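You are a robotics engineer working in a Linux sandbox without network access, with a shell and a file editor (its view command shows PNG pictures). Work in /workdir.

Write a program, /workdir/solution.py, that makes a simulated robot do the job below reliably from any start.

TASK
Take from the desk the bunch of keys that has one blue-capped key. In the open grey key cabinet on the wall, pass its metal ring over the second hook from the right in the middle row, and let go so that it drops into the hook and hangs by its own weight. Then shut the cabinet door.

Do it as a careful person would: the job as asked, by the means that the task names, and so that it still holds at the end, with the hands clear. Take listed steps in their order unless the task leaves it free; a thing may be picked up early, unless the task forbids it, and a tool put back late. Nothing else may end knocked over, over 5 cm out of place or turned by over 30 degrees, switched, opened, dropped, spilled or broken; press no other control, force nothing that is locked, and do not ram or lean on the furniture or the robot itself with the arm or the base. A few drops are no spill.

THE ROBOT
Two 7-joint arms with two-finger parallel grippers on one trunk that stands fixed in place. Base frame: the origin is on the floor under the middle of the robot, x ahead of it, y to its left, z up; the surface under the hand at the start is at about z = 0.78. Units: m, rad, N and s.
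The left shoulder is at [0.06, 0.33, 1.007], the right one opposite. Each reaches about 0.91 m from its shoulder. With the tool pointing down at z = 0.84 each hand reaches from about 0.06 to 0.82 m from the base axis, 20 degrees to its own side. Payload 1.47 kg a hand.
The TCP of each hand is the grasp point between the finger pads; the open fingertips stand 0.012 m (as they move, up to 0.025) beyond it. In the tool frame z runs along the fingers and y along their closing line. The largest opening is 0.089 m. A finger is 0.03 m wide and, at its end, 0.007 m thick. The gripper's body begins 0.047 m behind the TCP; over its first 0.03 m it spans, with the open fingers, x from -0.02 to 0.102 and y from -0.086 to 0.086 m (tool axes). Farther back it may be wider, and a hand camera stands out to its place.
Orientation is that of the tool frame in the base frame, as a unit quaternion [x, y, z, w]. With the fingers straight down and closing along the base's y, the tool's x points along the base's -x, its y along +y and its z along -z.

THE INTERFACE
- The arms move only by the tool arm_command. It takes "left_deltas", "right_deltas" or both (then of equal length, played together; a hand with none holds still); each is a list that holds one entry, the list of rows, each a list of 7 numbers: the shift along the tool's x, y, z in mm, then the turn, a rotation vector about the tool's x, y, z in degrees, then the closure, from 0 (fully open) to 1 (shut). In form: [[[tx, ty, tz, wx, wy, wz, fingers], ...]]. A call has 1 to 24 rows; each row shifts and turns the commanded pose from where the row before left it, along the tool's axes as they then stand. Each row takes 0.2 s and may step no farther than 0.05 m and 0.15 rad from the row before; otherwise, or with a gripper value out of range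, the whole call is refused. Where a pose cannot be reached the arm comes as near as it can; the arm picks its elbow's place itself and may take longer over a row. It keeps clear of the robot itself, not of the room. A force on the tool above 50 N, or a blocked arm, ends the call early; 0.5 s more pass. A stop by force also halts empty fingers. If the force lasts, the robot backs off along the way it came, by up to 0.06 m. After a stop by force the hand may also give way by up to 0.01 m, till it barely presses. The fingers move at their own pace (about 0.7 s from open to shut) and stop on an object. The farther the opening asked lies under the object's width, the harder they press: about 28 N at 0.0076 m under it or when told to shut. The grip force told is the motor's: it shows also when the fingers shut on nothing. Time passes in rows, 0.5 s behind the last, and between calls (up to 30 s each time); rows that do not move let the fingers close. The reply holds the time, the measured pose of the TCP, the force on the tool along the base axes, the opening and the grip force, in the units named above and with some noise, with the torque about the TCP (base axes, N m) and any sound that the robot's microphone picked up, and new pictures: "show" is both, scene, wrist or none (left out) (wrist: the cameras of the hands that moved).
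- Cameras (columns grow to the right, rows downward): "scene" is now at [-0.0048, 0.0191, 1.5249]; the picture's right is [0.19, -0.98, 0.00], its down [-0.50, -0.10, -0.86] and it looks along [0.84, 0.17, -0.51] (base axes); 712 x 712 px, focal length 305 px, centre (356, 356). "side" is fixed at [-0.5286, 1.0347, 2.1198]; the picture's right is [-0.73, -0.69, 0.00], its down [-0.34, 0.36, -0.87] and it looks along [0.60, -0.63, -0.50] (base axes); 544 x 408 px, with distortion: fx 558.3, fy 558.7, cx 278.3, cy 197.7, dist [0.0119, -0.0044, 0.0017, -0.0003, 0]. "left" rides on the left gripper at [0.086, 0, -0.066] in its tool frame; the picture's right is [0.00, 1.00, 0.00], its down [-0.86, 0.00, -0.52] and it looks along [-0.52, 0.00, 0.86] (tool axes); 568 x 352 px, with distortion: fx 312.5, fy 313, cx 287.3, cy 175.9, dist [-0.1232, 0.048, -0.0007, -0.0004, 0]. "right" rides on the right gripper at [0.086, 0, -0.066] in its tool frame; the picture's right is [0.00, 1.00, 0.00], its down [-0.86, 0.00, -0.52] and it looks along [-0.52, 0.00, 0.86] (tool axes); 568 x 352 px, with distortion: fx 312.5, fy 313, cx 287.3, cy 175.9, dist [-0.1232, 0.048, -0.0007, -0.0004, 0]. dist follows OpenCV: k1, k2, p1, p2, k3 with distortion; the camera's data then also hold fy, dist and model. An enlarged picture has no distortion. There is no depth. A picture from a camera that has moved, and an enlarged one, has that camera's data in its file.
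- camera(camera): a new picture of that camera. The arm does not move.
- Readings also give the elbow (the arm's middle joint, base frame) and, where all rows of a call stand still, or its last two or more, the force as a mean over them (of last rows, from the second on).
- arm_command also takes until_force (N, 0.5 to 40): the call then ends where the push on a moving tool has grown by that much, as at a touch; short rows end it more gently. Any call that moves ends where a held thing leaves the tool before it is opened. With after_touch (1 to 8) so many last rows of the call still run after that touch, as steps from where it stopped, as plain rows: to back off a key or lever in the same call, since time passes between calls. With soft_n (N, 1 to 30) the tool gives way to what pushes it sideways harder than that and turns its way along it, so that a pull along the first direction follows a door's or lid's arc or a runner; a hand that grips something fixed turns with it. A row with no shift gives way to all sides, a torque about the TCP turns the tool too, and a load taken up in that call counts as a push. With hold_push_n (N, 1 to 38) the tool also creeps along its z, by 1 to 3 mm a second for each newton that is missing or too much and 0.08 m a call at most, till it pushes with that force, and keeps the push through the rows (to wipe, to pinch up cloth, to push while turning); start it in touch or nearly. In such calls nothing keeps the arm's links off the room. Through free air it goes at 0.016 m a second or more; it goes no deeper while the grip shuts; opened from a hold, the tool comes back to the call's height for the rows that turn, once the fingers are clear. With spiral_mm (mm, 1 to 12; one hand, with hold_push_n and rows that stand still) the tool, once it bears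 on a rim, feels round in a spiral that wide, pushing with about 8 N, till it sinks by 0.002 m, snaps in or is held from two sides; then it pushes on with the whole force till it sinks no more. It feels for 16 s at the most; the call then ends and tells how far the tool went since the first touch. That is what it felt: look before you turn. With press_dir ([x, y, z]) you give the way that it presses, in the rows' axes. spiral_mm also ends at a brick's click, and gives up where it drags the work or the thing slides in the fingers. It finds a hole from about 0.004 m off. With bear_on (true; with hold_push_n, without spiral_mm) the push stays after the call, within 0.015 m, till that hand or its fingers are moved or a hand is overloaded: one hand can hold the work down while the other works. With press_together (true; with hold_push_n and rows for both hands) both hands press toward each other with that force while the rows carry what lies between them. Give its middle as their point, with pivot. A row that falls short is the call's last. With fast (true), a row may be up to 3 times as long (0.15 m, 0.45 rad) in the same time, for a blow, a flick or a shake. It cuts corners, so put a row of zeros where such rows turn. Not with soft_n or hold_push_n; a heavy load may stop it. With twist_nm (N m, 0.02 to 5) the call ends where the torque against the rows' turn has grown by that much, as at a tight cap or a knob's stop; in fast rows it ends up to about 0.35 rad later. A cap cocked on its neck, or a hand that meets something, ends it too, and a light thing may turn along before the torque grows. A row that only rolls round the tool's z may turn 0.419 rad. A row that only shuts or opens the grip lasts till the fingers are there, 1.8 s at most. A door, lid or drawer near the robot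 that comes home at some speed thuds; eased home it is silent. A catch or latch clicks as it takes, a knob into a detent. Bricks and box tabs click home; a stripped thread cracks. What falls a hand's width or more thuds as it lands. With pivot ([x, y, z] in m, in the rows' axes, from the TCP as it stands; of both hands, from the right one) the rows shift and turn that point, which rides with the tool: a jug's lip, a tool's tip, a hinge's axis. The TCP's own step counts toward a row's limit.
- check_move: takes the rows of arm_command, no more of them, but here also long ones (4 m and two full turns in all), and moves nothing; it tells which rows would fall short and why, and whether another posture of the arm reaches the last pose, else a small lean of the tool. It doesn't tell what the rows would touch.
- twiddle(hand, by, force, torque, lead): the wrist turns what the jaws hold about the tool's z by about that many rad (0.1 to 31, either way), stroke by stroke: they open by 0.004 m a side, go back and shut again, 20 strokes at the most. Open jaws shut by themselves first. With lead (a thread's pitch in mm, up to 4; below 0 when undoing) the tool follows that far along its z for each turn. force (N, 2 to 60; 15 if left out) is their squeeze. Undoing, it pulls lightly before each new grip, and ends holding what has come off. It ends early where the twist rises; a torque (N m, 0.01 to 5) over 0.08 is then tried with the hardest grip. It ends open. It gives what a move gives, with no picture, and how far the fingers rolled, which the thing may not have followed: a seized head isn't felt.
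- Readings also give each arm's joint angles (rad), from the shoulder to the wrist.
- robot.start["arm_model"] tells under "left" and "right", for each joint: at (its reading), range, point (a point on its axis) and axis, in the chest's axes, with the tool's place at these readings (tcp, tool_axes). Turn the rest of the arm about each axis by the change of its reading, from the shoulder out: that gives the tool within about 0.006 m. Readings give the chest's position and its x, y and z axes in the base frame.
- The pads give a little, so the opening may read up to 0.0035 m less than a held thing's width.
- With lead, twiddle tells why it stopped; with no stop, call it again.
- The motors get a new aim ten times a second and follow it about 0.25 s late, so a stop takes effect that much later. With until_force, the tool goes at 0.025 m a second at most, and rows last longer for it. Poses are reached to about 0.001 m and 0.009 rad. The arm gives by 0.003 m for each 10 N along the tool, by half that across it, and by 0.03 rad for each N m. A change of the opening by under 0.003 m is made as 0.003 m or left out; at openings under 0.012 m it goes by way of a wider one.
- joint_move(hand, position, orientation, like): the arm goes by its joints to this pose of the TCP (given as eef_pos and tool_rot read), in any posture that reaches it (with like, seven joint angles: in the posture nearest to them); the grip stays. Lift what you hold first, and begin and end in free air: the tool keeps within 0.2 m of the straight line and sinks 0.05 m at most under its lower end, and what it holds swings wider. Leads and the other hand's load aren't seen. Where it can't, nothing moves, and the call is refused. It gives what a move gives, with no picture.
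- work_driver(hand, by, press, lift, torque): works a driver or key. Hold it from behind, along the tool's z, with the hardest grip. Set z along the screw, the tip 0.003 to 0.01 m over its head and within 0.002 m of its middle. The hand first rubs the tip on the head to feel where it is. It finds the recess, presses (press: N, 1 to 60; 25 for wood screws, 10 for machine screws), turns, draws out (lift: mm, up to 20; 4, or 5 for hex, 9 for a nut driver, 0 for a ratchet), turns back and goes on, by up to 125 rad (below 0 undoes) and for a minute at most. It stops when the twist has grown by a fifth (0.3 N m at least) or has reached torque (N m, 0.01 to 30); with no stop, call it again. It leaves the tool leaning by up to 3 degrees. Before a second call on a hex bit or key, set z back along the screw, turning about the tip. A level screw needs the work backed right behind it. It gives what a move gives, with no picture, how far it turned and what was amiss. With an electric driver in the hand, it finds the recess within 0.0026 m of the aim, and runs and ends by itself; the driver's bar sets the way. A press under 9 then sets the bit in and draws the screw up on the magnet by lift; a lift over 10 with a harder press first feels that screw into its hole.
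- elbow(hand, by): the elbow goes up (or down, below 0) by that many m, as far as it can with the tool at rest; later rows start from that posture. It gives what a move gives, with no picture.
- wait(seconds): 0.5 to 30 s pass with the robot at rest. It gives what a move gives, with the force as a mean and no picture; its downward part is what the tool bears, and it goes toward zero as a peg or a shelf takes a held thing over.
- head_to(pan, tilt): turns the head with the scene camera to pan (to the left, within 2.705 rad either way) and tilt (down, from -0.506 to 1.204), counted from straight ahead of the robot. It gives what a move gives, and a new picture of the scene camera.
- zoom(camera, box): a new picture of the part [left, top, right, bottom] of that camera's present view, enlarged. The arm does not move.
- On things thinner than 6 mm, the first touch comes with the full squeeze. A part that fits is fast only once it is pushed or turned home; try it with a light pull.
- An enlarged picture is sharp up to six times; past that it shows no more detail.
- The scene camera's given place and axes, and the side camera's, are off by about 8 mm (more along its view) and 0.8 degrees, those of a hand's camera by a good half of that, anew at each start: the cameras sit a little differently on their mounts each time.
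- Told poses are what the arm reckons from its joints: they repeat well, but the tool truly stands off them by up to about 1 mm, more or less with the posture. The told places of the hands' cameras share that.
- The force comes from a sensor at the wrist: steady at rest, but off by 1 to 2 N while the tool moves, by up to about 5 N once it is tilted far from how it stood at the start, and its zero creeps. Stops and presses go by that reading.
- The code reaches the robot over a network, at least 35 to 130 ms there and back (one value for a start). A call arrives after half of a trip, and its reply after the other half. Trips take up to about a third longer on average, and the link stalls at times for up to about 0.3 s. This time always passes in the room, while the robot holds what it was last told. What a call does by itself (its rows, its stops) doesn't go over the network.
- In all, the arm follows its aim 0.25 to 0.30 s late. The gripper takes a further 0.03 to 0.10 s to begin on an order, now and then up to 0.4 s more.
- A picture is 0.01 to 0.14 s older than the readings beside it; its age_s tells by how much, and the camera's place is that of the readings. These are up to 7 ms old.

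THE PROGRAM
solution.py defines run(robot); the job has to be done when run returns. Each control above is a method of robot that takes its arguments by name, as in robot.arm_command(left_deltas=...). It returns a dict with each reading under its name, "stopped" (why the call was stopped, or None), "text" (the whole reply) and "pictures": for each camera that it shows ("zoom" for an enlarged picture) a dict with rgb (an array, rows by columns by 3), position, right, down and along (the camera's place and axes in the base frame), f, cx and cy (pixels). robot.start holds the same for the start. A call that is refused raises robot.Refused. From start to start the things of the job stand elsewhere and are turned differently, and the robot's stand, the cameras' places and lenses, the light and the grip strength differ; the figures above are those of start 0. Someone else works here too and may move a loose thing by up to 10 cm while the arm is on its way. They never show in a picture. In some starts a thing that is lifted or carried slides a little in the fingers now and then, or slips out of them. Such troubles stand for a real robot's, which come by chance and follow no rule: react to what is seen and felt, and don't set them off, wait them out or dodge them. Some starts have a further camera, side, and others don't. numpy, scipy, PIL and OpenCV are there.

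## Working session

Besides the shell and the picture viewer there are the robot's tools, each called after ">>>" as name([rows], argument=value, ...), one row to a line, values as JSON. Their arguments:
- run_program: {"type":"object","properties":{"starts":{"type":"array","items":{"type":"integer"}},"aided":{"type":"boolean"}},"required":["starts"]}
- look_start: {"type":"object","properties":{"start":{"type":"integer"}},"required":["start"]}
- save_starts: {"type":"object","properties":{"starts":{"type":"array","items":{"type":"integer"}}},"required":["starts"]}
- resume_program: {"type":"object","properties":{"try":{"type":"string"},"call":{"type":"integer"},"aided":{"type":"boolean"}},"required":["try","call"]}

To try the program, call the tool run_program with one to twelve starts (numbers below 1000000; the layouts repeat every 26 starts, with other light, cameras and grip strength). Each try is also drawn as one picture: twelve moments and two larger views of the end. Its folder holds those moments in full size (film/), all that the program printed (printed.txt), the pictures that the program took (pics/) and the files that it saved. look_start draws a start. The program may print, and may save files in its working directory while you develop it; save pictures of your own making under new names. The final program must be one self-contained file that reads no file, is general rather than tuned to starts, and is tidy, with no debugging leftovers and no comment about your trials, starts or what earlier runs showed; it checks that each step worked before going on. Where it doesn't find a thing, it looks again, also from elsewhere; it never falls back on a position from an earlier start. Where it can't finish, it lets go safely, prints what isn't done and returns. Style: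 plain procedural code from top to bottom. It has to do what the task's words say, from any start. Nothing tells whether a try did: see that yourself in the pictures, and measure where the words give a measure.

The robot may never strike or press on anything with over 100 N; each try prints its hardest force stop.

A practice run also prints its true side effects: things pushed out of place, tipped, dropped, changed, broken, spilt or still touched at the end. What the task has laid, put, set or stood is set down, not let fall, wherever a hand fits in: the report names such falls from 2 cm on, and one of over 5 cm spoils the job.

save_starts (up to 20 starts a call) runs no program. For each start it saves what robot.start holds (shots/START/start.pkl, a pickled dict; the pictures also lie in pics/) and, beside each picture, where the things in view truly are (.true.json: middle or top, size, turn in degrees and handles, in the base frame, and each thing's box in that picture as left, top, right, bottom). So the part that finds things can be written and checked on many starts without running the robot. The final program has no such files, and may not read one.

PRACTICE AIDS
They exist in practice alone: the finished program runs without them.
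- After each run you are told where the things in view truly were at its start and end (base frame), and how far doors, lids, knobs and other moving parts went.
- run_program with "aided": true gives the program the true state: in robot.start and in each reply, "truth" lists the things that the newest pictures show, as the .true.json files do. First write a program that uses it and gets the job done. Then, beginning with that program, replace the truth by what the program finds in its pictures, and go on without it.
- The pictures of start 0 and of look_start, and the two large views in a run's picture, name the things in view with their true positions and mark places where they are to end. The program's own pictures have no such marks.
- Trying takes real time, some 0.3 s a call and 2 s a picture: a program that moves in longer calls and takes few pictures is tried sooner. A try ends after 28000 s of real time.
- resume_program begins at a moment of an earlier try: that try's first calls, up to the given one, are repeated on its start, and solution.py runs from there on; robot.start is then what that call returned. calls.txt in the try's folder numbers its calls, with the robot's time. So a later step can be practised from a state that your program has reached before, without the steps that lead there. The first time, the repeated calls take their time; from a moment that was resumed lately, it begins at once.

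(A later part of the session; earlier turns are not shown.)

View /workdir/v/m.jpg

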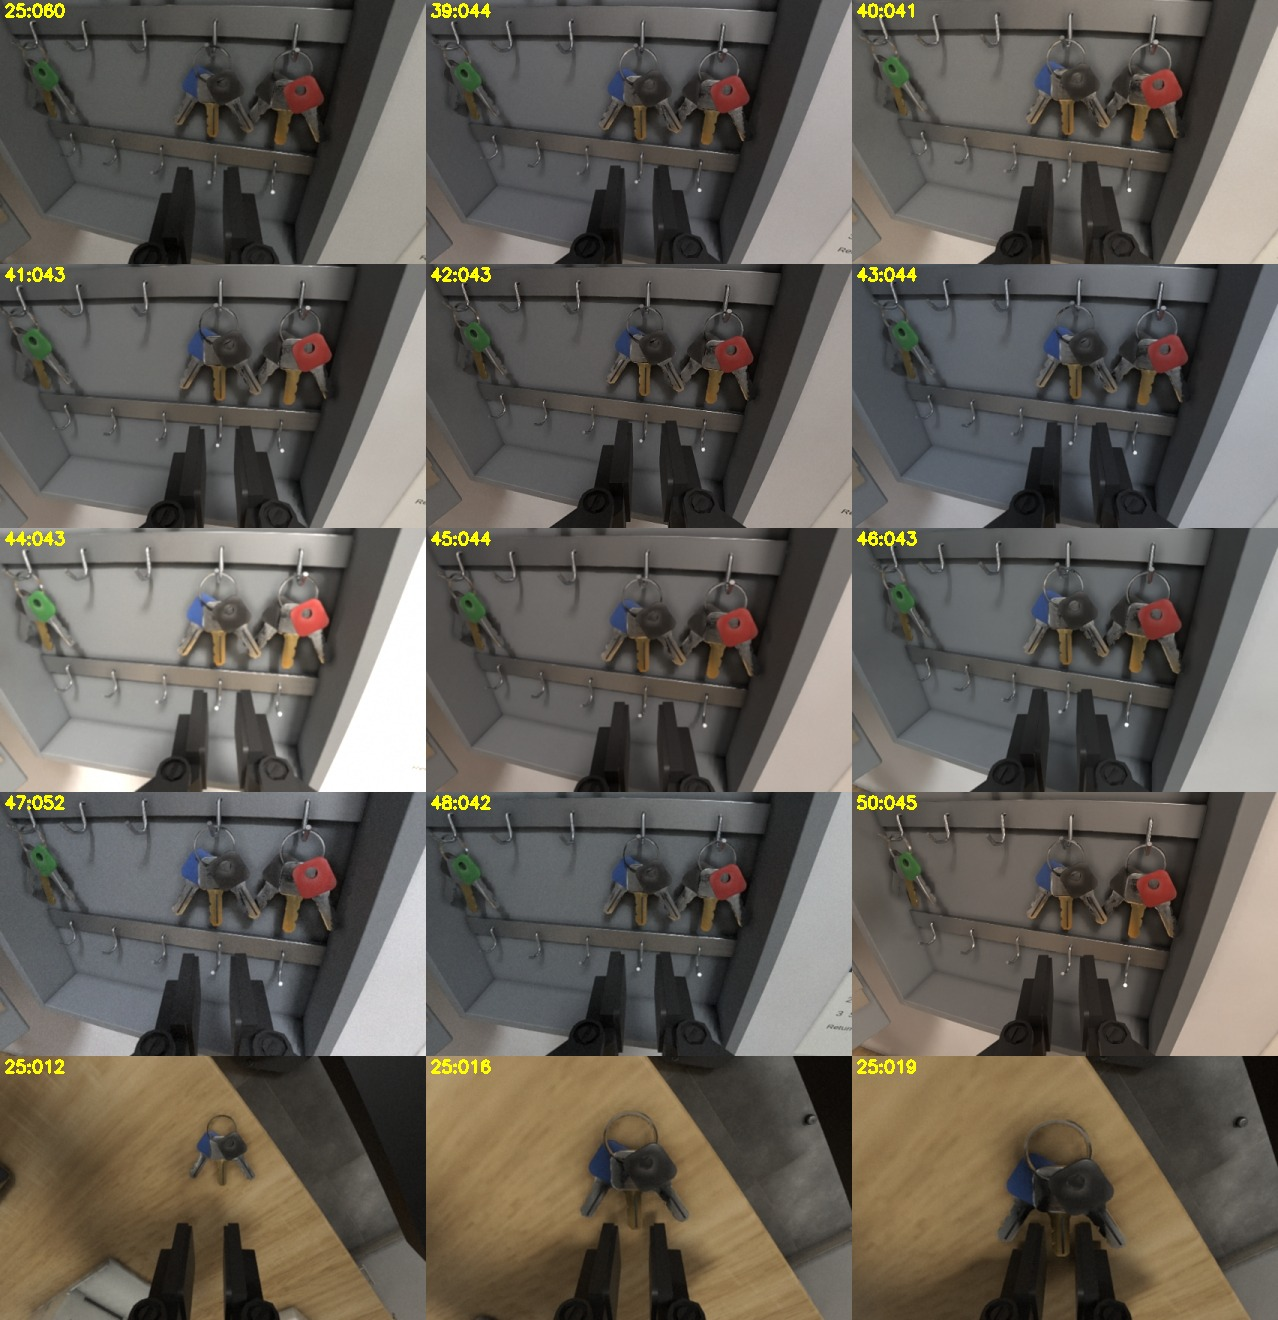

